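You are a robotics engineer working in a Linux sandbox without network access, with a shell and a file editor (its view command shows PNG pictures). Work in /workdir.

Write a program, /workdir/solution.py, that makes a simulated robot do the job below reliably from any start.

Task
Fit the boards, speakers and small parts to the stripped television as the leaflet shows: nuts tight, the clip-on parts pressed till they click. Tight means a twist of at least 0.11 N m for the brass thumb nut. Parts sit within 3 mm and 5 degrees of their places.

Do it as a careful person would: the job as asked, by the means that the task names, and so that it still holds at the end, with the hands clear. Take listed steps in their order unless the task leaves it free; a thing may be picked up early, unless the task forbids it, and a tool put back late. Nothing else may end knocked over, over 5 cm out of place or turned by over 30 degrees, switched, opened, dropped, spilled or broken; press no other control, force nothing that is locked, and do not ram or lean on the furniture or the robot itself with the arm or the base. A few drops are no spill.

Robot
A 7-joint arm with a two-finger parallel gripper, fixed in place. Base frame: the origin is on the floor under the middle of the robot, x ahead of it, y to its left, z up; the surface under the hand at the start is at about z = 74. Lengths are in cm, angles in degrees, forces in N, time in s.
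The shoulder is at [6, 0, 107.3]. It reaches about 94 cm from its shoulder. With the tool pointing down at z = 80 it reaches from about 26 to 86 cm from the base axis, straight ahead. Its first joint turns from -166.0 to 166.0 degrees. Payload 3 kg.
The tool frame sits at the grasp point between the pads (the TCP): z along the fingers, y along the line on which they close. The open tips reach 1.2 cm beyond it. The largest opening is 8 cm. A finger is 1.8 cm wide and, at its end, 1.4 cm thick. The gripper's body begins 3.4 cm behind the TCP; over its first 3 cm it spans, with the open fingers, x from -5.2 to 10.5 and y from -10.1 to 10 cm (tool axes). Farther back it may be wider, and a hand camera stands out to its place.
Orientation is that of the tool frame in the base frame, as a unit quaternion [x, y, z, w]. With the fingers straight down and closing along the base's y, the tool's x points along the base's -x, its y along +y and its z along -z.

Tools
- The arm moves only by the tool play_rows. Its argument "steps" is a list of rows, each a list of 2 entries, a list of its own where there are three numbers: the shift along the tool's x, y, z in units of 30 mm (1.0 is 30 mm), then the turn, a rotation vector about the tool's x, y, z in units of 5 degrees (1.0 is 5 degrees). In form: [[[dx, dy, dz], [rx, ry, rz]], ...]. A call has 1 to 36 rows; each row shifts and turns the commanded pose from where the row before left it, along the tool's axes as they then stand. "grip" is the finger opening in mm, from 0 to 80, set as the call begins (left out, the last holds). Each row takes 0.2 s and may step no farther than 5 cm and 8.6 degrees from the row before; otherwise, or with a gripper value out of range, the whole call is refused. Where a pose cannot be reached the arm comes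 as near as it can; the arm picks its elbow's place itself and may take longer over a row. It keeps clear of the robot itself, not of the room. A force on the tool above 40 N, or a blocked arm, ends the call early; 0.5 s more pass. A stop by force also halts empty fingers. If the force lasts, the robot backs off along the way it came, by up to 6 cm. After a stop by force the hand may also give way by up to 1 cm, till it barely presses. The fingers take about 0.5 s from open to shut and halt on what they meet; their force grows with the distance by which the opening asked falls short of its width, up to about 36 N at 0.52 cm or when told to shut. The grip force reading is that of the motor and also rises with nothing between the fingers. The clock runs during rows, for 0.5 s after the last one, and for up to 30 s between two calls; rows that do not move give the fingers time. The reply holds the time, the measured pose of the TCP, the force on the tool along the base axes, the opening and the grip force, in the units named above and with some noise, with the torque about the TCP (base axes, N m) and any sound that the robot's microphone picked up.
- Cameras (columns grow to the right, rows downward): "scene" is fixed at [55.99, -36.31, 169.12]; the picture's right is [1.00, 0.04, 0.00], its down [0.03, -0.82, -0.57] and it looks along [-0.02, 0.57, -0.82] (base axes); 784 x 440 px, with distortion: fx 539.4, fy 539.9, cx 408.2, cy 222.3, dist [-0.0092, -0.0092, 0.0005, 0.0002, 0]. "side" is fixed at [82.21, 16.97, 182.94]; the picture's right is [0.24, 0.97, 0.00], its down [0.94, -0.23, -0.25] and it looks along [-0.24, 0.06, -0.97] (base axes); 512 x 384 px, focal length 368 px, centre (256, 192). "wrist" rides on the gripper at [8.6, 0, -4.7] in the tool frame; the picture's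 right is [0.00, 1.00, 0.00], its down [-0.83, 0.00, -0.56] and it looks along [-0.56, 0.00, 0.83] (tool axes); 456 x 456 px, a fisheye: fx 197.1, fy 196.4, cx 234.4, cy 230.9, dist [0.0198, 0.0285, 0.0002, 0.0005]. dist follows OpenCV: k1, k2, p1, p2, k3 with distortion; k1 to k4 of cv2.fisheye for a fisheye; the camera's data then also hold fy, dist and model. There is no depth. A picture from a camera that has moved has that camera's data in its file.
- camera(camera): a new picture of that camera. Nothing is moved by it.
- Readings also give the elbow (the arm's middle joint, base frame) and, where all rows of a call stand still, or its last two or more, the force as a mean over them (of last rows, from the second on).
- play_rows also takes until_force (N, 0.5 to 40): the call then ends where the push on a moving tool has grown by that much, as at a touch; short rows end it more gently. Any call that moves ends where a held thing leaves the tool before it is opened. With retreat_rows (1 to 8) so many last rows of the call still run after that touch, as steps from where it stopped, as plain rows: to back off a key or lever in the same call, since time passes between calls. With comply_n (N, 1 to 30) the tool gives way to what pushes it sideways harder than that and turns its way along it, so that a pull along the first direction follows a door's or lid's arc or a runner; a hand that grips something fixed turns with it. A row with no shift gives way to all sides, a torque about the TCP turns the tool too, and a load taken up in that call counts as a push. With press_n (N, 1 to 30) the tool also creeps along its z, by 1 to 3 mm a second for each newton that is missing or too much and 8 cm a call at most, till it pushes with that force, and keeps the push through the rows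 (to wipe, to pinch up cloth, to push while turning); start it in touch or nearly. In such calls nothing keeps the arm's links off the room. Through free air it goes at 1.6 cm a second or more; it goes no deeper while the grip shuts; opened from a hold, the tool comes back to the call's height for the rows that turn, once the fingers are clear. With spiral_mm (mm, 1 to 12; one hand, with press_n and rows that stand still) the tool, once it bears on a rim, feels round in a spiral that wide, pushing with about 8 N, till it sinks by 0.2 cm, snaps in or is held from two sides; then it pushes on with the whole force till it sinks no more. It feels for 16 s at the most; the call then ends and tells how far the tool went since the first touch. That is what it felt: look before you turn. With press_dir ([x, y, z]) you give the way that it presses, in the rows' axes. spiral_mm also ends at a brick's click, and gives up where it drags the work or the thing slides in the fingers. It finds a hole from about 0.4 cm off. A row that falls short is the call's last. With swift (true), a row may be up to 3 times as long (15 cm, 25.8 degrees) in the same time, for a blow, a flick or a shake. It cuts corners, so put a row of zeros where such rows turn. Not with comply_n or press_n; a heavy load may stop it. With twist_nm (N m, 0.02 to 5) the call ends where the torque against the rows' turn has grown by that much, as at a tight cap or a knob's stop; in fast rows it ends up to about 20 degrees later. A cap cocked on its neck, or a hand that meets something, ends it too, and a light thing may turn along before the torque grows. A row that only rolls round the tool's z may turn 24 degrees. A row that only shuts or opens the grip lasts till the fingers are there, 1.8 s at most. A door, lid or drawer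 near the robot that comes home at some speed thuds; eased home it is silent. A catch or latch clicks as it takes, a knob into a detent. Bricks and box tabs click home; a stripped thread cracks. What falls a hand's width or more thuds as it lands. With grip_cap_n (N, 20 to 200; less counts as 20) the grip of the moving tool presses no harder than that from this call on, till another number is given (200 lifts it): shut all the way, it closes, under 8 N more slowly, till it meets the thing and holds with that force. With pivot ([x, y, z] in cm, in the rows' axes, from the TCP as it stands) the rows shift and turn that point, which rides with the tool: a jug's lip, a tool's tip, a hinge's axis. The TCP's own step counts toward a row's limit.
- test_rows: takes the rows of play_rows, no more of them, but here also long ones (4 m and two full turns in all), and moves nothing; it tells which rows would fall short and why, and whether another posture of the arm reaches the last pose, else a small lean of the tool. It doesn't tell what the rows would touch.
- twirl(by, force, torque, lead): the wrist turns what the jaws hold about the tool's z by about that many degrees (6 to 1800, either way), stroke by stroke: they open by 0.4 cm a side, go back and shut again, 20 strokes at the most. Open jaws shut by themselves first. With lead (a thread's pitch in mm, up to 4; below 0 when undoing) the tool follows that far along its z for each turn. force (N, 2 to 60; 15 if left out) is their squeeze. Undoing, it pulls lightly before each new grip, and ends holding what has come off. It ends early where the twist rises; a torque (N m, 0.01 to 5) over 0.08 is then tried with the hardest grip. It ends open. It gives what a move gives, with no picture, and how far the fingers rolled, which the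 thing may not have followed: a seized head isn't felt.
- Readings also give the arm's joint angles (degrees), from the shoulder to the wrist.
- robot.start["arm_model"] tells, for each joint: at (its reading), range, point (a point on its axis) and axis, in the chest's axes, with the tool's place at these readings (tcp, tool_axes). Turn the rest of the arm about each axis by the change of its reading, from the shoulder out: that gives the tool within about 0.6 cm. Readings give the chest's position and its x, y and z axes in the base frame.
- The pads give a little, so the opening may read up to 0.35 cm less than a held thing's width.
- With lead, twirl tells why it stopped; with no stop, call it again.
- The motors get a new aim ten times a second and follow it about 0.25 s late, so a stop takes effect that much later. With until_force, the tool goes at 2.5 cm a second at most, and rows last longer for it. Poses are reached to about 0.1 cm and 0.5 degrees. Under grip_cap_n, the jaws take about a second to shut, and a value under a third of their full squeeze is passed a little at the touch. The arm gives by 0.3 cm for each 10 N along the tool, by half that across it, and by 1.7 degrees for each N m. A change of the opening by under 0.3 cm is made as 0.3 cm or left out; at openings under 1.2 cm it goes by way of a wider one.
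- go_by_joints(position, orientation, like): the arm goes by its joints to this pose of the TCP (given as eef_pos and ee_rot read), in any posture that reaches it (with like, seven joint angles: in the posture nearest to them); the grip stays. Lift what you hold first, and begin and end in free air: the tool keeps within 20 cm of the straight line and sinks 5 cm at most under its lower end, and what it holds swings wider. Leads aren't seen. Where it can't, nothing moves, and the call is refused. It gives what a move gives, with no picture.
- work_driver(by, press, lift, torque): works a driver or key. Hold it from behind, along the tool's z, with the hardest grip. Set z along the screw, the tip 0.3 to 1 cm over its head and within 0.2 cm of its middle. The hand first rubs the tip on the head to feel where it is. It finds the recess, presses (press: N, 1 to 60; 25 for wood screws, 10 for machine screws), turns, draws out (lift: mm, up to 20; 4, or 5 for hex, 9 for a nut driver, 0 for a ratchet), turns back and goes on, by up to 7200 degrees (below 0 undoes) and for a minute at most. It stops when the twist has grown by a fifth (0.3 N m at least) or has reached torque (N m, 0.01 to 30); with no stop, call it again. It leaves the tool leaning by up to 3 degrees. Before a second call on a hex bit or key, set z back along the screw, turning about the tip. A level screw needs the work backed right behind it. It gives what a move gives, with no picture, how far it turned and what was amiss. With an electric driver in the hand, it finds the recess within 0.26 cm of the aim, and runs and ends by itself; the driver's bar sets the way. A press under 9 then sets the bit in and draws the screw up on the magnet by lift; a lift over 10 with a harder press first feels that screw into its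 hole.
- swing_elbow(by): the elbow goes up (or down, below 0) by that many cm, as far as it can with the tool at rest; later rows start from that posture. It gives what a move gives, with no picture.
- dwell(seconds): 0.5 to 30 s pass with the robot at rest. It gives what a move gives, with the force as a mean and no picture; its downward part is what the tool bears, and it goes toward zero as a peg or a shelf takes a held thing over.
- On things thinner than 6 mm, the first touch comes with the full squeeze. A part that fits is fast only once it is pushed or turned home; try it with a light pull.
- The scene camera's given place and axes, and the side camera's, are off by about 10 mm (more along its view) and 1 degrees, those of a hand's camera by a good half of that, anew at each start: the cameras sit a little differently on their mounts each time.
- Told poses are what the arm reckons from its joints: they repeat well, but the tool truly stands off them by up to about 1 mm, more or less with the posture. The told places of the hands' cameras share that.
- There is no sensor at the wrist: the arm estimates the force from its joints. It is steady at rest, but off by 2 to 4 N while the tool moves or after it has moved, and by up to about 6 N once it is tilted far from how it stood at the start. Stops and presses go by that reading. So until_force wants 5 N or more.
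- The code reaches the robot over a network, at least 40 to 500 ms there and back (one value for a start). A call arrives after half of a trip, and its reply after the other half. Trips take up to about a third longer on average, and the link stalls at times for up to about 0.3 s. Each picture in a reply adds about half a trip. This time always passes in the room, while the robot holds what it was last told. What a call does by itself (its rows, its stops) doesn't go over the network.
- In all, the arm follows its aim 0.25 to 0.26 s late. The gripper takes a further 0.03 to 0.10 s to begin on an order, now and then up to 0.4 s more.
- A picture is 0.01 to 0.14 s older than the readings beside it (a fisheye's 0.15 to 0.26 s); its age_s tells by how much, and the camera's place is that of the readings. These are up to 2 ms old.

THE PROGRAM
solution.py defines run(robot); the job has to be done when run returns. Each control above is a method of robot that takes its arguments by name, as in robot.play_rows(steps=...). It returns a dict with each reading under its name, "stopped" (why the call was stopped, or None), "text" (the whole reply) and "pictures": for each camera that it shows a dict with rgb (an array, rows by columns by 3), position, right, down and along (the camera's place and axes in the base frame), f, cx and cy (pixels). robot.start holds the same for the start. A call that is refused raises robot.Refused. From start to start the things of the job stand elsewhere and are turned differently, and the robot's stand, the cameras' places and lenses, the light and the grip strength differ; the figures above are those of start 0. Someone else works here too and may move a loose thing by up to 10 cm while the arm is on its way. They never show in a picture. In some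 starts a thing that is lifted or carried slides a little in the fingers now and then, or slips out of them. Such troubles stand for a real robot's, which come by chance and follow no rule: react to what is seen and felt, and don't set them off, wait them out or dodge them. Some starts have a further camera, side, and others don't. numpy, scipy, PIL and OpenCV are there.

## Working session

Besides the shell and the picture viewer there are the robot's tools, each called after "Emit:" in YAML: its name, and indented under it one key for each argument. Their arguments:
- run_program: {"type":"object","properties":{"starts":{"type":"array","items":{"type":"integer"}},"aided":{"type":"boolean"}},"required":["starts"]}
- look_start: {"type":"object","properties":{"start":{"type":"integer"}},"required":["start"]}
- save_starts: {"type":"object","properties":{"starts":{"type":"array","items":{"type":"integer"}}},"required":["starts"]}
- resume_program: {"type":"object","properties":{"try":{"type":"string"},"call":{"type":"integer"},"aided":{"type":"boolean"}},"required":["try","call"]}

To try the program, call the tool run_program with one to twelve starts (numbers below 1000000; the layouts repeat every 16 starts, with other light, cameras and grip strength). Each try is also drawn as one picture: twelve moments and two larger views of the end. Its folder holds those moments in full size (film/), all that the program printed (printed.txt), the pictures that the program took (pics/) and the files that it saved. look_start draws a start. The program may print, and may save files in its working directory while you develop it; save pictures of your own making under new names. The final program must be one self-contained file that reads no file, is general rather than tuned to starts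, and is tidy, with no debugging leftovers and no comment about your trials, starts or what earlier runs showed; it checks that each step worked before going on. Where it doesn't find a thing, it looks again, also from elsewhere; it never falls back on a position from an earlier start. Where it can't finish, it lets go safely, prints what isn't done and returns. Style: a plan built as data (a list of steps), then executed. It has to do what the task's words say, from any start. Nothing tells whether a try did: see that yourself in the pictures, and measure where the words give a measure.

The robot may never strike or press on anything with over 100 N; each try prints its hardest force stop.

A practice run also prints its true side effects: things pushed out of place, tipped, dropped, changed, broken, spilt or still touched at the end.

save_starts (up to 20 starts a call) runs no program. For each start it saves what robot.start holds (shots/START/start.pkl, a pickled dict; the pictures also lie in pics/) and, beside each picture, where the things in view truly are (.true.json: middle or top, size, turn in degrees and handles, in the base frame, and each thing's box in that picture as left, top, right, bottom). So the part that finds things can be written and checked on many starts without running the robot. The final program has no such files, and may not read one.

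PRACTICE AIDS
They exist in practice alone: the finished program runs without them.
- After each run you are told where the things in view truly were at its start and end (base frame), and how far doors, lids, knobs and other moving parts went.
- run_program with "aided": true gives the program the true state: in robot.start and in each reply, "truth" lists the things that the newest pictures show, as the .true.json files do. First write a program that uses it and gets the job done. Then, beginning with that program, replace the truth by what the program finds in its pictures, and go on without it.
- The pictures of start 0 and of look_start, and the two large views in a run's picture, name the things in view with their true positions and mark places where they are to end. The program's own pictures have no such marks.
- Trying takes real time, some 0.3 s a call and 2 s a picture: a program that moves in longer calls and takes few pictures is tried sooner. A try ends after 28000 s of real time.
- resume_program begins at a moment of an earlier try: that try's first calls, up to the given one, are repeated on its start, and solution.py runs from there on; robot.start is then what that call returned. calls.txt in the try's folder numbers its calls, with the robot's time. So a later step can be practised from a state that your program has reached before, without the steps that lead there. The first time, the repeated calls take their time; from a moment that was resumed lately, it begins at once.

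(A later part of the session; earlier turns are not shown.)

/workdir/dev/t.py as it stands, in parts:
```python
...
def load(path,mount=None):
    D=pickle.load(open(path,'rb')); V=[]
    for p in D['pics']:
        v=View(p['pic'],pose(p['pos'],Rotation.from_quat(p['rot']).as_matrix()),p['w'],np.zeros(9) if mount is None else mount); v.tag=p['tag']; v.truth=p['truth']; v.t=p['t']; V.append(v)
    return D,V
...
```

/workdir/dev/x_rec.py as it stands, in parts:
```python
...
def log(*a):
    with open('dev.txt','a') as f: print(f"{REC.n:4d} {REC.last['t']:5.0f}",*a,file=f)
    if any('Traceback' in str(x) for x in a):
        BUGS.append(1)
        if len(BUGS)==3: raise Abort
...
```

Emit:
run_program:
  starts: [12,22,29,30,113,32,34,35,36,37,39,40]
  aided: true

```text
start 12: the program ran to its end; ended at 2393 s after 884 calls; force stops 0; side effects: none; picture: runs/029_start12/film.png
truly, at the start (base frame, cm): nylon spacer middle [28.0, 26.2, 74.6], turned 40.0 degrees; nylon spacer middle [35.3, 26.8, 75.4], turned 90.0 degrees; nylon spacer middle [32.6, 25.0, 75.4], turned 46.0 degrees; nylon spacer middle [45.8, 8.2, 74.6], turned -97.0 degrees; green main board middle [80.8, 17.2, 76.8], turned 101.0 degrees; blue timing board middle [20.6, 60.2, 76.3], turned -45.0 degrees; brass thumb nut middle [29.3, 34.8, 75.5], turned -62.0 degrees; brass thumb nut middle [34.8, 18.3, 74.7], turned 98.0 degrees; brass thumb nut middle [38.2, 20.8, 75.5], turned 112.0 degrees; brass thumb nut middle [52.5, 8.6, 75.5], turned -45.0 degrees; black heat sink middle [54.5, 3.7, 75.6], turned 16.0 degrees; brown supply board middle [32.7, 66.3, 77.1], turned 174.0 degrees; tin shield middle [27.7, 52.5, 75.8], turned -45.0 degrees; small speaker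 middle [22.0, 48.1, 76.0], turned -45.0 degrees; small speaker middle [79.2, -7.1, 75.2], turned -162.0 degrees; white mains inlet middle [14.9, 53.2, 75.7], turned 9.0 degrees
truly, at the end (base frame, cm): green main board middle [58.9, 27.9, 78.6], turned -46.0 degrees; blue timing board middle [20.7, 60.2, 76.3], turned -45.0 degrees; brass thumb nut middle [57.6, 34.9, 78.4], turned 45.0 degrees; brass thumb nut middle [60.3, 20.8, 78.4], turned -140.0 degrees; brass thumb nut middle [51.9, 29.3, 78.4], turned 131.0 degrees; brass thumb nut middle [66.0, 26.4, 78.4], turned -42.0 degrees; black heat sink middle [59.0, 29.0, 78.7], turned -46.0 degrees; brown supply board middle [32.7, 66.3, 77.1], turned 174.0 degrees; tin shield middle [27.7, 52.5, 75.8], turned -45.0 degrees; small speaker middle [22.0, 48.1, 76.0], turned -45.0 degrees; small speaker middle [79.2, -7.1, 75.2], turned -162.0 degrees; white mains inlet middle [14.4, 53.4, 75.7], turned 11.0 degrees; red key block middle [7.3, 53.8, 75.7], turned -103.0 degrees; yellow cable saddle middle [20.8, 70.1, 74.6], turned 176.0 degrees; yellow cable saddle middle [70.3, -13.8, 74.6], turned 59.0 degrees; black socket plate middle [65.0, 21.7, 78.1], turned -45.0 degrees
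Stopped: the arm did not get where it was sent (stopped in row 4: the arm was blocked (arm near the robot's body); the commanded pose is now the measured one). Not fitted: mains inlet, supply board, timing board, tin shield, speaker, speaker, cable saddle, cable saddle, key block.

start 22: the program ran to its end; ended at 2277 s after 882 calls; force stops 0; side effects: none; picture: runs/029_start22/film.png
truly, at the start (base frame, cm): nylon spacer middle [45.6, 30.2, 75.4], turned 137.0 degrees; nylon spacer middle [31.3, 46.5, 75.4], turned 160.0 degrees; nylon spacer middle [42.2, 26.1, 74.6], turned -17.0 degrees; nylon spacer middle [32.9, 42.9, 75.4], turned -148.0 degrees; green main board middle [85.1, 34.9, 76.2], turned 19.0 degrees; blue timing board middle [20.6, 74.4, 76.3], turned -45.0 degrees; brass thumb nut middle [47.7, 26.1, 75.5], turned 126.0 degrees; brass thumb nut middle [37.1, 31.6, 74.7], turned 130.0 degrees; brass thumb nut middle [33.4, 35.6, 74.7], turned 15.0 degrees; brass thumb nut middle [51.0, 20.4, 75.5], turned 91.0 degrees; black heat sink middle [73.6, 18.2, 75.6], turned 1.0 degrees; brown supply board middle [31.3, 77.9, 77.1], turned -45.0 degrees; tin shield middle [27.0, 69.3, 75.8], turned 141.0 degrees; small speaker middle [22.0, 62.3, 76.0], turned -45.0 degrees; small speaker middle [63.2, 10.6, 76.0], turned -33.0 degrees; white mains inlet middle [15.7, 72.1, 75.7], turned -49.0 degrees
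truly, at the end (base frame, cm): nylon spacer middle [52.0, 43.6, 77.0], turned -151.0 degrees; green main board middle [59.0, 42.0, 78.6], turned -46.0 degrees; blue timing board middle [53.4, 53.3, 77.3], turned -45.0 degrees; brass thumb nut middle [57.7, 49.2, 78.4], turned -177.0 degrees; brass thumb nut middle [60.4, 35.0, 78.4], turned -124.0 degrees; brass thumb nut middle [52.0, 43.6, 78.4], turned 139.0 degrees; brass thumb nut middle [66.1, 40.6, 78.4], turned 137.0 degrees; black heat sink middle [59.1, 43.2, 78.7], turned -46.0 degrees; brown supply board middle [43.7, 58.9, 78.7], turned -46.0 degrees; tin shield middle [53.4, 53.3, 77.4], turned 134.0 degrees; small speaker middle [35.3, 49.6, 77.6], turned -46.0 degrees; small speaker middle [52.1, 32.5, 77.6], turned -46.0 degrees; white mains inlet middle [35.3, 56.6, 77.5], turned -46.0 degrees; red key block middle [43.5, 40.8, 77.4], turned -46.0 degrees; yellow cable saddle middle [47.9, 45.8, 77.4], turned -46.0 degrees; yellow cable saddle middle [42.0, 49.2, 77.4], turned -45.0 degrees
All parts are fitted.

start 29: the program ran to its end; ended at 2406 s after 900 calls; force stops 0; side effects: none; picture: runs/029_start29/film.png
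truly, at the start (base frame, cm): nylon spacer middle [38.7, 24.0, 75.4], turned 164.0 degrees; nylon spacer middle [42.4, 12.8, 74.6], turned -25.0 degrees; nylon spacer middle [31.2, 25.5, 75.4], turned -62.0 degrees; nylon spacer middle [40.8, 17.6, 75.4], turned -128.0 degrees; green main board middle [87.4, 5.1, 76.3], turned 8.0 degrees; blue timing board middle [24.2, 56.7, 76.3], turned -45.0 degrees; brass thumb nut middle [48.1, 5.9, 74.7], turned -13.0 degrees; brass thumb nut middle [51.0, 5.7, 75.5], turned -127.0 degrees; brass thumb nut middle [44.2, 16.2, 75.5], turned -32.0 degrees; brass thumb nut middle [56.0, 5.1, 75.5], turned -45.0 degrees; black heat sink middle [71.1, 10.8, 75.6], turned 144.0 degrees; brown supply board middle [34.8, 60.2, 77.1], turned -45.0 degrees; tin shield middle [31.3, 48.9, 75.8], turned -45.0 degrees; small speaker middle [26.9, 41.0, 76.0], turned -3.0 degrees; small speaker middle [66.0, -8.3, 76.0], turned 38.0 degrees; white mains inlet middle [20.6, 53.7, 75.7], turned -103.0 degrees
truly, at the end (base frame, cm): green main board middle [62.7, 24.6, 78.6], turned -45.0 degrees; blue timing board middle [57.0, 35.8, 77.3], turned -45.0 degrees; brass thumb nut middle [64.1, 17.5, 78.4], turned -59.0 degrees; brass thumb nut middle [69.8, 23.1, 78.4], turned -37.0 degrees; brass thumb nut middle [61.4, 31.6, 78.4], turned -63.0 degrees; brass thumb nut middle [55.7, 26.0, 78.4], turned -79.0 degrees; black heat sink middle [62.7, 25.7, 78.7], turned 135.0 degrees; brown supply board middle [47.3, 41.4, 78.7], turned -45.0 degrees; tin shield middle [57.0, 35.8, 77.4], turned -45.0 degrees; small speaker middle [38.9, 32.0, 77.6], turned -45.0 degrees; small speaker middle [55.8, 14.9, 77.6], turned -45.0 degrees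; white mains inlet middle [38.9, 39.0, 77.5], turned -45.0 degrees; red key block middle [47.2, 23.3, 77.4], turned -45.0 degrees; yellow cable saddle middle [51.5, 28.2, 77.4], turned -44.0 degrees; yellow cable saddle middle [45.7, 31.6, 77.4], turned -45.0 degrees; black socket plate middle [68.8, 18.4, 78.1], turned -45.0 degrees
All parts are fitted.

start 30: the program ran to its end; ended at 2360 s after 932 calls; force stops 0; side effects: none; picture: runs/029_start30/film.png
truly, at the start (base frame, cm): nylon spacer middle [26.4, 41.9, 74.6], turned 50.0 degrees; nylon spacer middle [31.0, 44.1, 75.4], turned 0.0 degrees; nylon spacer middle [41.6, 28.9, 75.4], turned -99.0 degrees; nylon spacer middle [34.5, 33.6, 74.6], turned 129.0 degrees; green main board middle [88.2, 16.7, 76.0], turned -125.0 degrees; blue timing board middle [24.2, 70.9, 76.3], turned -45.0 degrees; brass thumb nut middle [26.7, 39.4, 74.7], turned 22.0 degrees; brass thumb nut middle [48.4, 22.5, 75.5], turned 147.0 degrees; brass thumb nut middle [43.6, 25.5, 74.7], turned 149.0 degrees; brass thumb nut middle [51.4, 24.4, 75.5], turned 36.0 degrees; black heat sink middle [62.7, 17.9, 75.6], turned 114.0 degrees; brown supply board middle [34.8, 74.4, 77.1], turned -45.0 degrees; tin shield middle [31.3, 63.1, 75.8], turned -45.0 degrees; small speaker middle [25.5, 58.8, 76.0], turned -45.0 degrees; small speaker middle [69.6, 13.6, 76.0], turned 64.0 degrees; white mains inlet middle [28.6, 80.1, 75.7], turned 55.0 degrees
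truly, at the end (base frame, cm): green main board middle [62.9, 38.8, 78.6], turned -45.0 degrees; blue timing board middle [57.0, 50.0, 77.3], turned -44.0 degrees; brass thumb nut middle [55.7, 40.2, 78.4], turned -172.0 degrees; brass thumb nut middle [64.3, 31.8, 78.4], turned 112.0 degrees; brass thumb nut middle [69.9, 37.4, 78.4], turned -98.0 degrees; brass thumb nut middle [61.4, 45.9, 78.4], turned 7.0 degrees; black heat sink middle [62.8, 40.0, 78.7], turned 136.0 degrees; brown supply board middle [47.2, 55.4, 78.7], turned -45.0 degrees; tin shield middle [57.0, 50.0, 77.4], turned -45.0 degrees; small speaker middle [38.9, 46.0, 77.6], turned -45.0 degrees; small speaker middle [56.0, 29.1, 77.6], turned -45.0 degrees; white mains inlet middle [38.8, 52.9, 77.5], turned -45.0 degrees; red key block middle [47.3, 37.3, 77.4], turned 135.0 degrees; yellow cable saddle middle [45.7, 45.7, 77.4], turned -45.0 degrees; yellow cable saddle middle [51.6, 42.4, 77.4], turned -44.0 degrees; black socket plate middle [68.9, 32.8, 78.1], turned -45.0 degrees
All parts are fitted.

start 113: the program ran to its end; ended at 2350 s after 913 calls; force stops 1, the hardest at 40 N; side effects: none; picture: runs/029_start113/film.png
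truly, at the start (base frame, cm): nylon spacer middle [38.1, 18.3, 74.6], turned -81.0 degrees; nylon spacer middle [45.6, 21.6, 75.4], turned 172.0 degrees; nylon spacer middle [38.9, -10.2, 74.6], turned -150.0 degrees; nylon spacer middle [44.6, -7.9, 75.4], turned 156.0 degrees; green main board middle [72.2, -33.4, 76.5], turned -169.0 degrees; blue timing board middle [57.2, 43.0, 76.3], turned -90.0 degrees; brass thumb nut middle [38.9, 10.5, 74.7], turned -133.0 degrees; brass thumb nut middle [41.3, 2.9, 75.5], turned 47.0 degrees; brass thumb nut middle [37.9, -15.6, 74.7], turned -22.0 degrees; brass thumb nut middle [42.7, -13.2, 75.5], turned 84.0 degrees; black heat sink middle [56.0, -31.8, 75.6], turned 79.0 degrees; brown supply board middle [67.1, 42.7, 76.8], turned -172.0 degrees; tin shield middle [65.2, 29.3, 75.8], turned 157.0 degrees; small speaker middle [53.0, 33.5, 76.0], turned -94.0 degrees; small speaker middle [39.0, -31.9, 75.9], turned -113.0 degrees; white mains inlet middle [46.8, 32.2, 75.7], turned 151.0 degrees
truly, at the end (base frame, cm): nylon spacer middle [65.6, -13.2, 77.0], turned 156.0 degrees; green main board middle [61.7, -7.2, 78.6], turned -90.0 degrees; blue timing board middle [65.5, 4.8, 77.3], turned -90.0 degrees; brass thumb nut middle [57.7, -1.2, 78.4], turned -24.0 degrees; brass thumb nut middle [57.6, -13.2, 78.4], turned 101.0 degrees; brass thumb nut middle [65.6, -13.2, 78.4], turned 62.0 degrees; brass thumb nut middle [65.7, -1.2, 78.4], turned 139.0 degrees; black heat sink middle [62.5, -6.4, 78.7], turned 90.0 degrees; brown supply board middle [62.6, 15.6, 78.7], turned -90.0 degrees; tin shield middle [65.5, 4.8, 77.4], turned 90.0 degrees; small speaker middle [50.1, 14.8, 77.6], turned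 -90.0 degrees; small speaker middle [49.9, -9.2, 77.6], turned -90.0 degrees; white mains inlet middle [54.9, 19.8, 77.5], turned 90.0 degrees; red key block middle [49.7, 2.8, 77.4], turned -90.0 degrees; yellow cable saddle middle [56.3, 3.3, 77.4], turned -90.0 degrees; yellow cable saddle middle [54.5, 9.8, 77.4], turned -90.0 degrees
All parts are fitted.

start 32: the program ran to its end; ended at 2385 s after 921 calls; force stops 0; side effects: none; picture: runs/029_start32/film.png
truly, at the start (base frame, cm): nylon spacer middle [36.7, 24.8, 74.6], turned 81.0 degrees; nylon spacer middle [33.1, 31.8, 75.4], turned -126.0 degrees; nylon spacer middle [41.6, 22.8, 75.4], turned -68.0 degrees; nylon spacer middle [32.1, 34.9, 75.4], turned 172.0 degrees; green main board middle [85.7, 17.1, 76.8], turned -87.0 degrees; blue timing board middle [27.7, 60.2, 76.3], turned -45.0 degrees; brass thumb nut middle [37.1, 33.1, 75.5], turned -71.0 degrees; brass thumb nut middle [46.8, 22.2, 75.5], turned 22.0 degrees; brass thumb nut middle [51.2, 10.2, 74.7], turned 68.0 degrees; brass thumb nut middle [51.6, 18.5, 75.5], turned 4.0 degrees; black heat sink middle [84.3, -5.6, 75.3], turned 11.0 degrees; brown supply board middle [37.5, 67.2, 77.1], turned -32.0 degrees; tin shield middle [37.5, 51.0, 75.8], turned 32.0 degrees; small speaker middle [29.1, 48.1, 76.0], turned -45.0 degrees; small speaker middle [59.5, -0.8, 75.3], turned 144.0 degrees; white mains inlet middle [23.3, 57.8, 75.7], turned 179.0 degrees
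truly, at the end (base frame, cm): green main board middle [66.4, 28.0, 78.6], turned -45.0 degrees; blue timing board middle [60.6, 39.1, 77.3], turned -45.0 degrees; brass thumb nut middle [59.3, 29.3, 78.4], turned 81.0 degrees; brass thumb nut middle [65.0, 35.0, 78.4], turned -139.0 degrees; brass thumb nut middle [67.7, 20.8, 78.4], turned 165.0 degrees; brass thumb nut middle [73.4, 26.5, 78.4], turned 138.0 degrees; black heat sink middle [66.4, 29.1, 78.7], turned 135.0 degrees; brown supply board middle [50.8, 44.6, 78.7], turned -45.0 degrees; tin shield middle [60.6, 39.1, 77.4], turned -45.0 degrees; small speaker middle [42.5, 35.2, 77.6], turned -45.0 degrees; small speaker middle [59.5, 18.2, 77.6], turned -45.0 degrees; white mains inlet middle [42.4, 42.2, 77.5], turned -45.0 degrees; red key block middle [50.8, 26.5, 77.4], turned 135.0 degrees; yellow cable saddle middle [49.3, 34.9, 77.4], turned -45.0 degrees; yellow cable saddle middle [55.1, 31.5, 77.4], turned -45.0 degrees; black socket plate middle [72.4, 21.8, 78.1], turned -45.0 degrees
All parts are fitted.

start 34: the program ran to its end; ended at 2136 s after 858 calls; force stops 0; side effects: none; picture: runs/029_start34/film.png
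truly, at the start (base frame, cm): nylon spacer middle [29.2, 35.6, 75.4], turned 41.0 degrees; nylon spacer middle [22.8, 37.9, 74.6], turned -48.0 degrees; nylon spacer middle [36.1, 25.7, 74.6], turned 28.0 degrees; nylon spacer middle [32.5, 27.7, 74.6], turned 9.0 degrees; green main board middle [85.5, 16.3, 76.2], turned -129.0 degrees; blue timing board middle [20.6, 67.3, 76.3], turned -45.0 degrees; brass thumb nut middle [39.8, 30.3, 75.5], turned 71.0 degrees; brass thumb nut middle [47.9, 22.7, 75.5], turned 122.0 degrees; brass thumb nut middle [34.6, 30.5, 75.5], turned 180.0 degrees; brass thumb nut middle [38.2, 23.2, 74.7], turned 73.0 degrees; black heat sink middle [75.2, 28.1, 75.6], turned -35.0 degrees; brown supply board middle [33.3, 72.9, 77.1], turned -138.0 degrees; tin shield middle [27.7, 59.5, 75.8], turned -45.0 degrees; small speaker middle [22.0, 55.2, 76.0], turned -45.0 degrees; small speaker middle [55.3, 4.4, 75.3], turned 148.0 degrees; white mains inlet middle [18.5, 61.5, 75.7], turned 47.0 degrees
truly, at the end (base frame, cm): green main board middle [58.8, 34.6, 78.6], turned -46.0 degrees; blue timing board middle [53.3, 45.9, 77.3], turned -46.0 degrees; brass thumb nut middle [57.6, 41.7, 78.4], turned 52.0 degrees; brass thumb nut middle [60.1, 27.5, 78.4], turned -139.0 degrees; brass thumb nut middle [51.8, 36.2, 78.4], turned 157.0 degrees; brass thumb nut middle [65.9, 33.0, 78.4], turned 178.0 degrees; black heat sink middle [58.9, 35.7, 78.7], turned -46.0 degrees; brown supply board middle [43.7, 51.6, 78.7], turned -46.0 degrees; tin shield middle [53.3, 45.9, 77.4], turned -46.0 degrees; small speaker middle [35.2, 42.4, 77.6], turned -46.0 degrees; small speaker middle [51.8, 25.1, 77.6], turned -46.0 degrees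; white mains inlet middle [35.2, 49.3, 77.5], turned -46.0 degrees; red key block middle [43.3, 33.5, 77.4], turned 134.0 degrees; yellow cable saddle middle [41.9, 41.9, 77.4], turned -47.0 degrees; yellow cable saddle middle [47.7, 38.5, 77.4], turned -46.0 degrees; black socket plate middle [64.8, 28.4, 78.1], turned -47.0 degrees
All parts are fitted.

start 35: the program ran to its end; ended at 2196 s after 873 calls; force stops 0; side effects: none; picture: runs/029_start35/film.png
truly, at the start (base frame, cm): nylon spacer middle [38.1, 31.3, 75.4], turned -107.0 degrees; nylon spacer middle [38.5, 22.6, 74.6], turned 29.0 degrees; nylon spacer middle [34.9, 34.6, 75.4], turned 76.0 degrees; nylon spacer middle [29.9, 32.2, 74.6], turned -143.0 degrees; green main board middle [87.8, 17.6, 76.4], turned 161.0 degrees; blue timing board middle [20.6, 67.3, 76.3], turned -45.0 degrees; brass thumb nut middle [24.9, 42.1, 75.5], turned -151.0 degrees; brass thumb nut middle [41.2, 19.4, 74.7], turned -126.0 degrees; brass thumb nut middle [46.1, 19.0, 75.5], turned -27.0 degrees; brass thumb nut middle [53.8, 16.3, 75.5], turned 0.0 degrees; black heat sink middle [57.0, 8.1, 75.6], turned -122.0 degrees; brown supply board middle [37.2, 68.7, 76.8], turned -62.0 degrees; tin shield middle [28.6, 60.5, 75.8], turned -81.0 degrees; small speaker middle [22.0, 55.2, 76.0], turned -45.0 degrees; small speaker middle [65.4, 12.4, 76.0], turned -45.0 degrees; white mains inlet middle [16.0, 61.4, 75.7], turned -45.0 degrees
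truly, at the end (base frame, cm): green main board middle [59.5, 35.3, 78.6], turned -45.0 degrees; blue timing board middle [53.6, 46.5, 77.3], turned -46.0 degrees; brass thumb nut middle [60.8, 28.2, 78.4], turned 177.0 degrees; brass thumb nut middle [66.5, 33.8, 78.4], turned 12.0 degrees; brass thumb nut middle [52.3, 36.7, 78.4], turned -43.0 degrees; brass thumb nut middle [58.0, 42.3, 78.4], turned -28.0 degrees; black heat sink middle [59.5, 36.4, 78.7], turned -45.0 degrees; brown supply board middle [43.9, 52.0, 78.7], turned -45.0 degrees; tin shield middle [53.6, 46.5, 77.4], turned -45.0 degrees; small speaker middle [35.6, 42.6, 77.6], turned -45.0 degrees; small speaker middle [52.5, 25.6, 77.6], turned -45.0 degrees; white mains inlet middle [35.5, 49.5, 77.5], turned 135.0 degrees; red key block middle [43.8, 33.9, 77.4], turned -45.0 degrees; yellow cable saddle middle [42.3, 42.2, 77.4], turned -45.0 degrees; yellow cable saddle middle [48.2, 38.9, 77.4], turned -45.0 degrees; black socket plate middle [65.5, 29.2, 78.1], turned -45.0 degrees
All parts are fitted.

start 36: the program ran to its end; ended at 2720 s after 969 calls; force stops 0; side effects: none; picture: runs/029_start36/film.png
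truly, at the start (base frame, cm): nylon spacer middle [27.9, 45.0, 75.4], turned 20.0 degrees; nylon spacer middle [34.4, 33.6, 74.6], turned -39.0 degrees; nylon spacer middle [28.7, 40.5, 74.6], turned -46.0 degrees; nylon spacer middle [40.2, 36.2, 75.4], turned 92.0 degrees; green main board middle [88.4, 28.8, 76.3], turned 36.0 degrees; blue timing board middle [20.6, 74.4, 76.3], turned -45.0 degrees; brass thumb nut middle [41.8, 30.1, 75.5], turned -148.0 degrees; brass thumb nut middle [52.6, 23.2, 75.5], turned -43.0 degrees; brass thumb nut middle [46.9, 22.0, 74.7], turned -98.0 degrees; brass thumb nut middle [42.7, 24.9, 74.7], turned -61.0 degrees; black heat sink middle [68.2, 22.1, 75.6], turned 43.0 degrees; brown supply board middle [32.2, 77.4, 77.1], turned 56.0 degrees; tin shield middle [27.7, 66.6, 75.8], turned -45.0 degrees; small speaker middle [11.6, 69.7, 76.0], turned 127.0 degrees; small speaker middle [54.6, 13.8, 75.5], turned 133.0 degrees; white mains inlet middle [17.9, 69.6, 75.7], turned 134.0 degrees
truly, at the end (base frame, cm): green main board middle [59.0, 41.9, 78.6], turned -45.0 degrees; blue timing board middle [53.2, 53.0, 77.3], turned -45.0 degrees; brass thumb nut middle [57.6, 48.9, 78.4], turned -31.0 degrees; brass thumb nut middle [66.0, 40.4, 78.4], turned 150.0 degrees; brass thumb nut middle [60.4, 34.8, 78.4], turned -90.0 degrees; brass thumb nut middle [51.9, 43.3, 78.4], turned 48.0 degrees; black heat sink middle [59.1, 43.0, 78.7], turned -45.0 degrees; brown supply board middle [43.6, 58.6, 78.7], turned -46.0 degrees; tin shield middle [53.3, 53.0, 77.4], turned -45.0 degrees; small speaker middle [35.2, 49.3, 77.6], turned -45.0 degrees; small speaker middle [52.1, 32.2, 77.6], turned -46.0 degrees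; white mains inlet middle [35.1, 56.2, 77.5], turned 135.0 degrees; red key block middle [43.4, 40.5, 77.4], turned -45.0 degrees; yellow cable saddle middle [47.8, 45.5, 77.4], turned -45.0 degrees; yellow cable saddle middle [41.9, 48.9, 77.4], turned -45.0 degrees; black socket plate middle [65.0, 35.7, 78.1], turned -45.0 degrees
All parts are fitted.

start 37: the program ran to its end; ended at 2419 s after 923 calls; force stops 0; side effects: none; picture: runs/029_start37/film.png
truly, at the start (base frame, cm): nylon spacer middle [26.9, 35.0, 74.6], turned -123.0 degrees; nylon spacer middle [23.2, 37.2, 74.6], turned 134.0 degrees; nylon spacer middle [40.0, 23.9, 75.4], turned -113.0 degrees; nylon spacer middle [25.7, 43.3, 75.4], turned 75.0 degrees; green main board middle [85.6, 14.1, 76.4], turned -67.0 degrees; blue timing board middle [20.6, 67.3, 76.3], turned -45.0 degrees; brass thumb nut middle [39.2, 30.2, 75.5], turned -177.0 degrees; brass thumb nut middle [31.7, 30.2, 74.7], turned -112.0 degrees; brass thumb nut middle [52.0, 14.4, 75.5], turned -2.0 degrees; brass thumb nut middle [36.7, 27.5, 75.5], turned -159.0 degrees; black heat sink middle [69.4, 22.8, 75.6], turned 50.0 degrees; brown supply board middle [27.2, 77.5, 76.4], turned -3.0 degrees; tin shield middle [32.7, 62.3, 75.8], turned -170.0 degrees; small speaker middle [22.0, 55.2, 76.0], turned -45.0 degrees; small speaker middle [60.5, 4.3, 76.0], turned -120.0 degrees; white mains inlet middle [19.2, 63.3, 75.7], turned 133.0 degrees
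truly, at the end (base frame, cm): green main board middle [59.3, 35.0, 78.6], turned -45.0 degrees; blue timing board middle [53.4, 46.1, 77.3], turned -45.0 degrees; brass thumb nut middle [57.9, 42.0, 78.4], turned 156.0 degrees; brass thumb nut middle [60.7, 27.9, 78.4], turned -5.0 degrees; brass thumb nut middle [66.4, 33.5, 78.4], turned -33.0 degrees; brass thumb nut middle [52.2, 36.3, 78.4], turned -173.0 degrees; black heat sink middle [59.3, 36.1, 78.7], turned 135.0 degrees; brown supply board middle [43.7, 51.6, 78.7], turned -45.0 degrees; tin shield middle [53.5, 46.1, 77.4], turned 135.0 degrees; small speaker middle [35.4, 42.1, 77.6], turned -45.0 degrees; small speaker middle [52.5, 25.2, 77.6], turned -45.0 degrees; white mains inlet middle [35.3, 49.1, 77.5], turned -45.0 degrees; red key block middle [43.7, 33.5, 77.4], turned 135.0 degrees; yellow cable saddle middle [42.2, 41.8, 77.4], turned -45.0 degrees; yellow cable saddle middle [48.0, 38.5, 77.4], turned -45.0 degrees; black socket plate middle [65.4, 28.9, 78.1], turned -45.0 degrees
All parts are fitted.

start 39: the program ran to its end; ended at 2640 s after 1067 calls; force stops 0; side effects: none; picture: runs/029_start39/film.png
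truly, at the start (base frame, cm): nylon spacer middle [33.1, 28.8, 75.4], turned -163.0 degrees; nylon spacer middle [29.9, 23.3, 74.6], turned 142.0 degrees; nylon spacer middle [20.2, 33.0, 74.6], turned 127.0 degrees; nylon spacer middle [24.6, 29.6, 74.6], turned -123.0 degrees; green main board middle [78.4, 25.6, 76.3], turned -17.0 degrees; blue timing board middle [13.6, 67.3, 76.3], turned -45.0 degrees; brass thumb nut middle [36.8, 17.1, 74.7], turned -27.0 degrees; brass thumb nut middle [18.1, 38.6, 75.5], turned -95.0 degrees; brass thumb nut middle [29.1, 29.8, 75.5], turned -34.0 degrees; brass thumb nut middle [35.7, 22.4, 75.5], turned 146.0 degrees; black heat sink middle [62.9, 23.3, 75.6], turned -20.0 degrees; brown supply board middle [29.2, 67.2, 76.7], turned 31.0 degrees; tin shield middle [18.5, 77.0, 75.8], turned -40.0 degrees; small speaker middle [18.3, 58.8, 76.0], turned -63.0 degrees; small speaker middle [50.6, 7.6, 76.0], turned 125.0 degrees; white mains inlet middle [16.8, 70.6, 75.7], turned -129.0 degrees
truly, at the end (base frame, cm): nylon spacer middle [45.2, 36.6, 77.0], turned 125.0 degrees; nylon spacer middle [53.6, 28.1, 77.0], turned -77.0 degrees; green main board middle [52.3, 35.1, 78.6], turned -45.0 degrees; blue timing board middle [46.5, 46.3, 77.3], turned -45.0 degrees; brass thumb nut middle [45.2, 36.5, 78.4], turned 93.0 degrees; brass thumb nut middle [59.3, 33.6, 78.4], turned 9.0 degrees; brass thumb nut middle [50.9, 42.2, 78.4], turned 92.0 degrees; brass thumb nut middle [53.6, 28.0, 78.4], turned -95.0 degrees; black heat sink middle [52.3, 36.2, 78.7], turned -45.0 degrees; brown supply board middle [36.8, 51.8, 78.7], turned -45.0 degrees; tin shield middle [46.5, 46.3, 77.4], turned -45.0 degrees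; small speaker middle [28.4, 42.5, 77.6], turned -45.0 degrees; small speaker middle [45.3, 25.4, 77.6], turned -45.0 degrees; white mains inlet middle [28.3, 49.4, 77.5], turned -45.0 degrees; red key block middle [36.7, 33.7, 77.4], turned -46.0 degrees; yellow cable saddle middle [35.2, 42.1, 77.3], turned 136.0 degrees
All parts are fitted.

start 40: the program ran to its end; ended at 3329 s after 1370 calls; force stops 0; side effects: none; picture: runs/029_start40/film.png
truly, at the start (base frame, cm): nylon spacer middle [17.7, 30.3, 74.6], turned 44.0 degrees; nylon spacer middle [26.7, 25.4, 75.4], turned -12.0 degrees; nylon spacer middle [34.4, 13.6, 74.6], turned -43.0 degrees; nylon spacer middle [45.3, 1.4, 74.6], turned -83.0 degrees; green main board middle [78.8, 8.2, 76.7], turned -7.0 degrees; blue timing board middle [17.1, 56.7, 76.3], turned -45.0 degrees; brass thumb nut middle [26.7, 19.4, 74.7], turned -18.0 degrees; brass thumb nut middle [30.2, 14.9, 74.7], turned -2.0 degrees; brass thumb nut middle [38.7, 9.1, 74.7], turned 139.0 degrees; brass thumb nut middle [39.7, 14.9, 75.5], turned 103.0 degrees; black heat sink middle [62.7, -4.2, 75.6], turned 159.0 degrees; brown supply board middle [23.8, 67.7, 76.4], turned 68.0 degrees; tin shield middle [27.2, 50.6, 75.8], turned -29.0 degrees; small speaker middle [18.4, 44.6, 76.0], turned -45.0 degrees; small speaker middle [55.2, -10.0, 75.3], turned 148.0 degrees; white mains inlet middle [12.7, 54.1, 75.7], turned 73.0 degrees
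truly, at the end (base frame, cm): nylon spacer middle [57.1, 17.5, 77.0], turned 94.0 degrees; green main board middle [55.7, 24.6, 78.6], turned -45.0 degrees; blue timing board middle [50.0, 35.7, 77.3], turned -45.0 degrees; brass thumb nut middle [62.8, 23.1, 78.4], turned -18.0 degrees; brass thumb nut middle [57.1, 17.5, 78.4], turned -150.0 degrees; brass thumb nut middle [54.3, 31.6, 78.4], turned -113.0 degrees; brass thumb nut middle [48.7, 26.0, 78.4], turned 168.0 degrees; black heat sink middle [55.7, 25.7, 78.7], turned 135.0 degrees; brown supply board middle [40.2, 41.2, 78.7], turned -45.0 degrees; tin shield middle [50.0, 35.7, 77.4], turned -45.0 degrees; small speaker middle [31.9, 31.9, 77.6], turned -45.0 degrees; small speaker middle [48.8, 14.8, 77.6], turned -45.0 degrees; white mains inlet middle [31.8, 38.8, 77.5], turned 135.0 degrees; red key block middle [40.2, 23.1, 77.4], turned -45.0 degrees; yellow cable saddle middle [38.6, 31.5, 77.4], turned -44.0 degrees; yellow cable saddle middle [44.5, 28.2, 77.4], turned -45.0 degrees
All parts are fitted.
```

```bash
cd /workdir; python dev/lg.py '029_*' 0 99 'trouble|FAIL|short|blocked|stuck|joints|check 4|Traceback|thud|pop|crack' | grep -v ' == ' | cut -c1-210
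```

```text
# 029_start113
106 258 blocked .7882827092895583 [.9 .6 2.1]
107 259 trouble the fingers met something on their way to the nylon spacer 2.35
498 1496 check 4 .49/0.59 [-.04 -.08 0 -.7 .8 -.5] t1 ['snap']
911 2346 check 4 .47/0.52 [0 0 .1 -.5 -.4 .3] t1 ['snap']
# 029_start12
528 1606 short 0 (np.float64(2.496546155129577), 27.616473911661068) [117.4, 41.9, -12.4, 121.0, 103.2, -32.5, -177.6] None
529 1608 short 1 (np.float64(2.481186809813857), 27.2526045589506) [117.2, 42.1, -12.1, 120.7, 103.6, -33.0, -178.2] None
531 1610 short 2 (np.float64(2.5781057928364093), 27.2526045589506) [117.1, 42.0, -12.1, 120.7, 103.6, -33.1, -178.4] None
531 1610 trouble the arm did not get where it was sent (out of reach) 2.74
555 1665 short 0 (np.float64(2.2710156676171267), 26.83569824190258) [116.5, 42.6, -11.7, 118.8, 107.1, -33.1, -182.6] None
556 1666 short 1 (np.float64(2.2868885844678792), 26.83569824190258) [116.5, 42.6, -11.8, 118.9, 107.0, -33.1, -182.4] None
558 1668 short 2 (np.float64(2.2868885844678792), 26.83569824190258) [116.5, 42.6, -11.8, 118.9, 107.0, -33.1, -182.4] None
558 1668 trouble the arm did not get where it was sent (out of reach) 2.74
582 1723 short 0 (np.float64(2.2047579664689683), 26.9741944865831) [117.2, 42.5, -12.2, 119.7, 105.6, -32.8, -180.6] None
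583 1724 short 1 (np.float64(2.1910983217168187), 26.601907091443284) [116.9, 42.8, -11.9, 119.3, 106.0, -33.3, -181.2] None
585 1726 short 2 (np.float64(2.513001074423398), 26.601907091443284) [117.4, 42.3, -12.5, 119.4, 106.7, -33.1, -182.0] None
585 1726 trouble the arm did not get where it was sent (out of reach) 2.74
609 1782 short 0 (np.float64(3.281623894211542), 77.11262894548376) [124.0, 35.1, -30.6, 122.9, 136.7, -2.0, -173.6] None
610 1785 short 1 (np.float64(3.1382697855235104), 68.99990691762545) [123.8, 36.8, -32.6, 118.4, 158.0, -6.4, -202.9] None
614 1790 short 2 (np.float64(8.691184648406049), 32.247465105525265) [118.3, 32.4, -15.0, 121.3, 114.3, -32.7, -189.6] None
614 1790 trouble the arm did not get where it was sent (out of reach) 2.74
616 1794 short 0 (np.float64(6.530934083268641), 61.98942954535472) [124.0, 29.4, -25.9, 126.5, 115.0, -13.5, -164.1] None
639 1850 short 0 (np.float64(2.5803976031518863), 27.974439687304173) [117.0, 41.8, -12.1, 120.9, 103.2, -32.5, -177.5] None
640 1851 short 1 (np.float64(2.568740282812626), 27.601392533706036) [116.8, 42.0, -11.8, 120.5, 103.6, -33.0, -178.2] None
642 1853 short 2 (np.float64(2.6533388682178067), 27.567035324950005) [116.7, 41.9, -11.7, 120.6, 103.6, -33.1, -178.4] None
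642 1853 trouble the arm did not get where it was sent (out of reach) 2.74
714 2020 short 0 (np.float64(3.3090010333663296), 73.67125222638786) [123.3, 35.8, -30.1, 120.9, 141.9, -4.7, -181.8] None
715 2022 short 1 (np.float64(3.1171957405725643), 67.19940743007035) [124.8, 37.7, -33.4, 117.7, 158.7, -7.4, -204.3] None
719 2027 short 2 (np.float64(8.898341110097533), 32.455809289264145) [118.3, 32.4, -15.3, 120.9, 115.2, -32.8, -190.3] None
719 2027 trouble the arm did not get where it was sent (out of reach) 2.74
795 2202 short 0 (np.float64(2.5728695047418837), 27.594778441531435) [117.1, 41.8, -12.1, 121.0, 103.1, -32.7, -177.6] None
796 2203 short 1 (np.float64(2.561325915410583), 27.22965290659044) [116.9, 42.0, -11.8, 120.6, 103.6, -33.2, -178.3] None
798 2206 short 2 (np.float64(3.003224421131969), 26.94343265328017) [117.9, 41.4, -13.0, 120.5, 105.3, -32.5, -180.5] None
798 2206 trouble the arm did not get where it was sent (out of reach) 2.74
871 2370 short 0 (np.float64(3.1411239468786403), 73.15825383947045) [123.2, 35.8, -30.3, 120.8, 143.8, -4.3, -184.5] None
872 2371 short 1 (np.float64(3.15923453662446), 73.15825383947045) [123.2, 35.8, -30.3, 120.8, 143.6, -4.4, -184.4] stop 4: the arm was blocked (arm near the robot's body); the commanded pose is now the measure
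872 2371 trouble the arm did not get where it was sent (stop 4: the arm was blocked (arm near the robot's body); the commanded pose is now the measured one) 2.74
882 2388 FAIL the arm did not get where it was sent (stop 4: the arm was blocked (arm near the robot's body); the commanded pose is now the measured one)
# 029_start22
841 2198 check 4 .36/0.55 [-.02 .04 .03 1.7 .5 .4] t2 []
# 029_start29
470 1476 check 4 .35/0.60 [-.04 -.03 -.06 -.2 .1 -.] t0/0 e[0 0 .1] []
822 2236 check 4 .36/0.51 [.02 .02 -.1 1.2 -.1 1.2] t1 ['snap']
845 2288 open [-.6 -1.2 1.3] ['snap', 'pop']
850 2297 check 2 .39/0.58 [-.05 .01 0 1.4 .7 .8] t2 ['snap', 'pop']
863 2322 check 2 .40/0.57 [-.09 .03 -.1 1.9 1. .3] t2 ['snap', 'pop', 'snap']
867 2336 check 4 .37/0.51 [0 .06 -.03 1.6 .1 .2] t2 ['snap', 'pop', 'snap']
898 2401 check 4 .56/0.62 [.01 -.11 .04 -3.3 .2 .3] t3 ['snap']
# 029_start30
# 029_start32
# 029_start34
# 029_start35
844 2142 check 4 .50/0.66 [.02 -.01 -.02 0 -.1 .5] t0 ['snap']
# 029_start36
918 2614 open [-1.3 .2 -1.3] ['snap', 'pop']
923 2623 check 2 .41/0.58 [.01 .03 .06 .9 -1.6 .3] t2 ['snap', 'pop']
936 2649 check 2 .41/0.62 [-.02 .02 -.04 2.2 .8 -.9] t2 ['snap', 'pop', 'snap']
940 2658 check 4 .44/0.61 [-.01 .01 -.04 1.4 .3 -.2] t1 ['snap', 'pop', 'snap']
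# 029_start37
505 1536 check 4 .48/0.59 [-.09 -.02 -.01 -.3 1.2 -.1] t1 ['snap']
733 2011 check 4 .45/0.54 [0 -.01 .01 -.8 0 .2] t1/0 e[.1 0 .] ['snap']
807 2158 check 4 .34/0.54 [.02 .01 -.04 .7 .1 .1] t1 ['snap']
890 2349 check 4 .37/0.55 [-.02 -.01 -.03 1.3 .2 .6] t1 ['snap']
921 2413 check 4 .50/0.54 [.04 -.02 .1 -.2 -.5 -.4] t1 ['snap']
# 029_start39
643 1766 check 4 .48/0.58 [-.09 0 -.09 -.6 1.7 -.2] t2 ['snap']
939 2372 check 4 .30/0.46 [.02 -.01 -.07 1. -.3 1.] t1 ['snap']
1065 2634 check 4 .44/0.51 [.02 -.1 .02 -3.6 .1 -.4] t4 ['snap']
# 029_start40
703 1938 check 4 .29/0.51 [-.01 0 0 -.1 1.1 1.2] t1/0 e[0 0 .] ['snap']
996 2555 trouble the cable saddle is nowhere to be found 7.98
1005 2572 by joints [12.21 1.63 0 137.23 -.01 41.13 -47.66] [19.3, 1.5, -7.2, 137.4, .5, 40.8, -47.9] None
1037 2640 trouble the cable saddle is nowhere to be found 7.98
1076 2718 trouble the cable saddle is nowhere to be found 7.98
1115 2798 trouble the cable saddle is nowhere to be found 7.98
1154 2878 trouble the cable saddle is nowhere to be found 7.98
1193 2957 trouble the cable saddle is nowhere to be found 7.98
```

```bash
cd /workdir; python dev/lg.py '029_start12' 11 11 | cut -c1-230 | head -70; cat dev/jq.py
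```

```text
# 029_start12
514 1569 == 11 mains inlet 2458
520 1584 identify mains inlet 1.38/0.65/0.12 t92/90 e[.1 0 .1]
522 1592 pick axX o4.0 G[0 1. 1.7] sl57 tilt35 c2.12 share .47 moved [.04 .01 .02]
526 1599 shut 2.74 for 2.76 [.05 .12 .02 -.4 0 .2] 34.1
527 1600 hold 1.29 .0
528 1606 short 0 (np.float64(2.496546155129577), 27.616473911661068) [117.4, 41.9, -12.4, 121.0, 103.2, -32.5, -177.6] None
529 1608 short 1 (np.float64(2.481186809813857), 27.2526045589506) [117.2, 42.1, -12.1, 120.7, 103.6, -33.0, -178.2] None
531 1610 short 2 (np.float64(2.5781057928364093), 27.2526045589506) [117.1, 42.0, -12.1, 120.7, 103.6, -33.1, -178.4] None
531 1610 trouble the arm did not get where it was sent (out of reach) 2.74
534 1617 held .44>0.44 [-.01 -.03 -.06 .3 .1 -.2] t92/90 e[.1 -.1 .1]
539 1626 set down .0 [-2.4 -1.8 2.3]
540 1627 open [-2.3 -1.7 1.7] ['snap']
547 1643 identify mains inlet 1.27/0.58/0.10 t91/90 e[0 0 .1]
549 1651 pick axX o4.0 G[0 1. 1.6] sl62 tilt29 c2.35 share .48 moved [.04 -.01 -.03]
553 1658 shut 2.74 for 2.76 [-.02 .02 .01 -.2 .2 -.1] 34.0
554 1660 hold 1.29 .0
555 1665 short 0 (np.float64(2.2710156676171267), 26.83569824190258) [116.5, 42.6, -11.7, 118.8, 107.1, -33.1, -182.6] None
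556 1666 short 1 (np.float64(2.2868885844678792), 26.83569824190258) [116.5, 42.6, -11.8, 118.9, 107.0, -33.1, -182.4] None
558 1668 short 2 (np.float64(2.2868885844678792), 26.83569824190258) [116.5, 42.6, -11.8, 118.9, 107.0, -33.1, -182.4] None
558 1668 trouble the arm did not get where it was sent (out of reach) 2.74
561 1675 held .34>0.34 [0 -.01 -.05 .3 .5 -.2] t90/90 e[0 -.1 .1]
566 1684 set down .02 [-1.6 -1.7 -1.1]
567 1686 open [-1.8 -1.8 -.9] ['snap']
574 1701 identify mains inlet 1.30/0.60/0.11 t91/90 e[0 0 .1]
576 1709 pick axX o4.0 G[0 1. 1.6] sl62 tilt29 c2.36 share .46 moved [.01 -.01 -.02]
580 1716 shut 2.74 for 2.76 [.03 .02 0 0 .2 .2] 34.4
581 1718 hold 1.25 .0
582 1723 short 0 (np.float64(2.2047579664689683), 26.9741944865831) [117.2, 42.5, -12.2, 119.7, 105.6, -32.8, -180.6] None
583 1724 short 1 (np.float64(2.1910983217168187), 26.601907091443284) [116.9, 42.8, -11.9, 119.3, 106.0, -33.3, -181.2] None
585 1726 short 2 (np.float64(2.513001074423398), 26.601907091443284) [117.4, 42.3, -12.5, 119.4, 106.7, -33.1, -182.0] None
585 1726 trouble the arm did not get where it was sent (out of reach) 2.74
588 1734 held .34>0.34 [0 -.02 -.04 .1 .3 -.1] t90/90 e[.1 0 .]
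593 1742 set down .06 [-.4 -1.1 .9]
594 1744 open [0 -.8 .] ['snap']
601 1761 identify mains inlet 1.35/0.65/0.11 t91/90 e[0 -.1 .1]
603 1770 pick axX o4.0 G[0 -1. 1.7] sl57 tilt34 c2.12 share .49 moved [.01 .01 .02]
607 1777 shut 2.74 for 2.76 [-.03 -.01 -.04 -.3 -.1 .3] 33.8
608 1779 hold 1.21 .0
609 1782 short 0 (np.float64(3.281623894211542), 77.11262894548376) [124.0, 35.1, -30.6, 122.9, 136.7, -2.0, -173.6] None
610 1785 short 1 (np.float64(3.1382697855235104), 68.99990691762545) [123.8, 36.8, -32.6, 118.4, 158.0, -6.4, -202.9] None
614 1790 short 2 (np.float64(8.691184648406049), 32.247465105525265) [118.3, 32.4, -15.0, 121.3, 114.3, -32.7, -189.6] None
614 1790 trouble the arm did not get where it was sent (out of reach) 2.74
616 1794 short 0 (np.float64(6.530934083268641), 61.98942954535472) [124.0, 29.4, -25.9, 126.5, 115.0, -13.5, -164.1] None
618 1799 held .37>0.37 [0 -.04 -.04 .2 .3 -.1] t91/90 e[.1 -.1 .1]
623 1808 set down -.0 [-1.4 -1.6 1.8]
624 1809 open [-.9 -1. .1] ['snap']
631 1827 identify mains inlet 1.38/0.67/0.11 t91/90 e[0 0 .1]
633 1836 pick axX o4.0 G[0 -1. 1.7] sl57 tilt34 c2.10 share .46 moved [.07 0 -.04]
637 1843 shut 2.74 for 2.76 [-.03 -.03 .01 .3 -.1 .1] 34.3
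638 1845 hold 1.31 .0
639 1850 short 0 (np.float64(2.5803976031518863), 27.974439687304173) [117.0, 41.8, -12.1, 120.9, 103.2, -32.5, -177.5] None
640 1851 short 1 (np.float64(2.568740282812626), 27.601392533706036) [116.8, 42.0, -11.8, 120.5, 103.6, -33.0, -178.2] None
642 1853 short 2 (np.float64(2.6533388682178067), 27.567035324950005) [116.7, 41.9, -11.7, 120.6, 103.6, -33.1, -178.4] None
642 1853 trouble the arm did not get where it was sent (out of reach) 2.74
645 1860 held .40>0.40 [0 -.01 -.07 -.1 .3 .] t91/90 e[.1 -.1 .1]
650 1869 set down .03 [-1.3 -.8 .8]
651 1871 open [-1.2 -.4 .2] ['snap']
658 1889 identify mains inlet 1.35/0.65/0.10 t91/90 e[.1 0 .1]
668 1914 identify mains inlet 1.22/0.56/0.08 t91/90 e[.1 0 .1]
688 1958 identify mains inlet 1.30/0.61/0.05 t90/90 e[.1 0 .1]
694 1970 identify mains inlet -.21/0.13/0.02 t117/90 e[6.3 7.1 -.5]
700 1986 identify mains inlet -.58/0.07/0.01 t86/90 e[81.6 -60.2 -1.6]
706 2000 identify mains inlet -.37/0.00/0.00 t94/90 e[56.4 -66.5 -3.2]
708 2008 pick axX o4.0 G[0 -1. 1.7] sl57 tilt34 c2.11 share .53 moved [0 .02 -.01]
712 2014 shut 2.74 for 2.76 [-.05 .01 -.02 .3 -.1 -.3] 34.0
713 2016 hold 1.25 .0
714 2020 short 0 (np.float64(3.3090010333663296), 73.67125222638786) [123.3, 35.8, -30.1, 120.9, 141.9, -4.7, -181.8] None
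715 2022 short 1 (np.float64(3.1171957405725643), 67.19940743007035) [124.8, 37.7, -33.4, 117.7, 158.7, -7.4, -204.3] None
719 2027 short 2 (np.float64(8.898341110097533), 32.455809289264145) [118.3, 32.4, -15.3, 120.9, 115.2, -32.8, -190.3] None
"jq.py run from-to [name]: joints per reply"
import pickle,re,sys
D=pickle.load(open(f'/workdir/runs/{sys.argv[1]}/log.pkl','rb')); lo,hi=map(int,sys.argv[2].split('-'))
for n,name,kw,k,t in D['replies']:
    if lo<=n<=hi and (len(sys.argv)<4 or re.search(sys.argv[3],name)):
        g=lambda key:(re.search('^'+key+r'[^:]*: (.*)',t,re.M) or [0,''])[1]
        r=lambda s:[round(x) for x in eval(s)]
        print(n,name[:5],k,r(g('eef_pos')),'q',r(g('joint angles')),'el',round(eval(g('elbow'))[2]),g('stopped')[:110],g('heard'))
```

```bash
cd /workdir; python dev/jq.py 029_start12 514-545 | cut -c1-170; echo; python dev/jq.py 029_start12 600-622 | cut -c1-170; python - <<'E'
import pickle
D=pickle.load(open('/workdir/runs/029_start12/log.pkl','rb'))
for r in D['replies']:
    if r[0] in (528,531): print(r[:4]); print(r[4])
E
```

```text
515 play_ 15 [15, 51, 81] q [28, 35, 48, 130, -49, 35, -146] el 130  
517 play_ 18 [15, 54, 79] q [59, 30, 20, 127, -22, 27, -15] el 131  
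519 play_ 17 [15, 53, 79] q [76, 28, 3, 128, -4, 24, 62] el 131  
521 play_ 17 [15, 51, 79] q [57, 34, 12, 144, -27, -30, -8] el 129  
523 play_ 4 [15, 52, 78] q [58, 36, 12, 143, -26, -29, -9] el 128  
524 play_ 4 [15, 52, 77] q [59, 38, 11, 141, -25, -30, -9] el 127  
525 play_ 3 [15, 53, 77] q [58, 39, 12, 140, -25, -29, -9] el 127  
526 play_ 4 [15, 53, 77] q [58, 39, 12, 140, -25, -29, -9] el 127  
527 play_ 5 [15, 53, 79] q [56, 35, 14, 142, -27, -27, -7] el 129  
528 play_ 30 [13, 51, 81] q [117, 42, -12, 121, 103, -32, -178] el 125  
529 play_ 10 [13, 51, 81] q [117, 42, -12, 121, 104, -33, -178] el 125  
530 play_ 7 [13, 51, 81] q [117, 42, -12, 121, 104, -33, -178] el 125  
531 play_ 10 [13, 51, 81] q [117, 42, -12, 121, 104, -33, -178] el 125  
532 play_ 1 [13, 51, 81] q [117, 42, -12, 121, 104, -33, -178] el 126  
533 play_ 27 [15, 53, 79] q [34, 43, 45, 143, 17, -26, -56] el 127  
535 play_ 7 [15, 53, 79] q [34, 44, 44, 142, 18, -26, -56] el 126  
536 play_ 1 [15, 53, 79] q [34, 44, 45, 142, 17, -26, -56] el 126  
537 play_ 1 [15, 53, 78] q [34, 45, 44, 142, 16, -27, -56] el 126  
538 play_ 1 [15, 53, 78] q [34, 45, 44, 142, 16, -27, -56] el 125  
539 play_ 19 [15, 53, 77] q [35, 48, 43, 141, 16, -28, -56] el 124 the force on the tool changed by as much as was asked; the commanded pose now lies on the row's line, a
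540 play_ 4 [15, 53, 77] q [35, 48, 43, 141, 16, -28, -56] el 124  
541 play_ 4 [15, 51, 79] q [30, 42, 46, 145, 15, -26, -55] el 127  
542 play_ 9 [14, 55, 81] q [87, 27, -5, 125, 5, 28, -32] el 132  
544 play_ 15 [15, 53, 79] q [110, 31, -27, 127, 30, 28, 68] el 131  

600 play_ 31 [15, 53, 79] q [120, 35, -37, 126, 40, 32, 62] el 129  
602 play_ 19 [15, 51, 79] q [89, 26, -5, 130, 126, 15, -139] el 132  
604 play_ 4 [15, 52, 78] q [90, 29, -6, 128, 128, 14, -140] el 131  
605 play_ 4 [15, 52, 77] q [90, 30, -6, 126, 129, 15, -142] el 130  
606 play_ 3 [15, 53, 77] q [90, 32, -6, 126, 128, 16, -140] el 130  
607 play_ 4 [15, 53, 77] q [90, 32, -6, 125, 128, 16, -140] el 130  
608 play_ 5 [15, 53, 79] q [89, 28, -4, 127, 124, 14, -136] el 131  
609 play_ 30 [14, 52, 81] q [124, 35, -31, 123, 137, -2, -174] el 129  
610 play_ 21 [13, 52, 81] q [124, 37, -33, 118, 158, -6, -203] el 128  
611 play_ 7 [14, 52, 94] q [102, 16, -8, 120, 137, -25, -194] el 135  
614 play_ 18 [13, 51, 87] q [118, 32, -15, 121, 114, -33, -190] el 130  
615 play_ 1 [13, 51, 88] q [118, 32, -14, 121, 115, -33, -190] el 130  
616 play_ 26 [13, 52, 86] q [124, 29, -26, 126, 115, -14, -164] el 131  
617 play_ 20 [15, 53, 79] q [33, 43, 47, 142, 23, -25, -60] el 127  
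619 play_ 7 [15, 53, 79] q [33, 44, 46, 142, 22, -26, -61] el 126  
620 play_ 1 [15, 53, 79] q [33, 45, 47, 141, 22, -26, -60] el 126  
621 play_ 1 [15, 53, 78] q [34, 45, 46, 141, 22, -26, -61] el 126  
622 play_ 1 [15, 53, 78] q [33, 46, 46, 141, 21, -26, -61] el 125  
(528, 'play_rows', {}, 30)
t: 1606.5
eef_pos: [12.53, 50.98, 81.04]
ee_rot: [0.937, -0.016, 0.298, -0.182]
contact_force: [-0.2, 1.7, -0.2]
moment: [-0.33, -0.19, 0.11]
gripper_width: 2.74
finger_force: 33.8
joint angles: [117.4, 41.9, -12.4, 121.0, 103.2, -32.5, -177.6]
elbow: [-4.9, 24.89, 125.4]
out of reach, approached as far as the arm can: row 20 (row 20: the arm would meet the robot's body; short by 0.2 cm and 6.0 degrees)
joints allow a turn about the tool's z of: [0.0, -30.0]
chest position: [-0.01, -0.01, 107.3]
chest axes: [[1.0, 0.0, 0.0], [0.0, 1.0, 0.0], [0.0, 0.0, 1.0]]
(531, 'play_rows', {}, 10)
t: 1609.8
eef_pos: [12.56, 50.97, 81.12]
ee_rot: [0.937, -0.015, 0.301, -0.18]
contact_force: [0.3, 1.3, -0.6]
moment: [-0.04, -0.11, 0.06]
gripper_width: 2.74
finger_force: 34.1
joint angles: [117.1, 42.0, -12.1, 120.7, 103.6, -33.1, -178.4]
elbow: [-4.81, 24.91, 125.39]
out of reach, approached as far as the arm can: row 2 (row 2: the arm would meet the robot's body; short by 0.2 cm and 5.0 degrees)
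joints allow a turn about the tool's z of: [0.0, -30.0]
chest position: [-0.01, -0.01, 107.3]
chest axes: [[1.0, 0.0, 0.0], [0.0, 1.0, 0.0], [0.0, 0.0, 1.0]]
```

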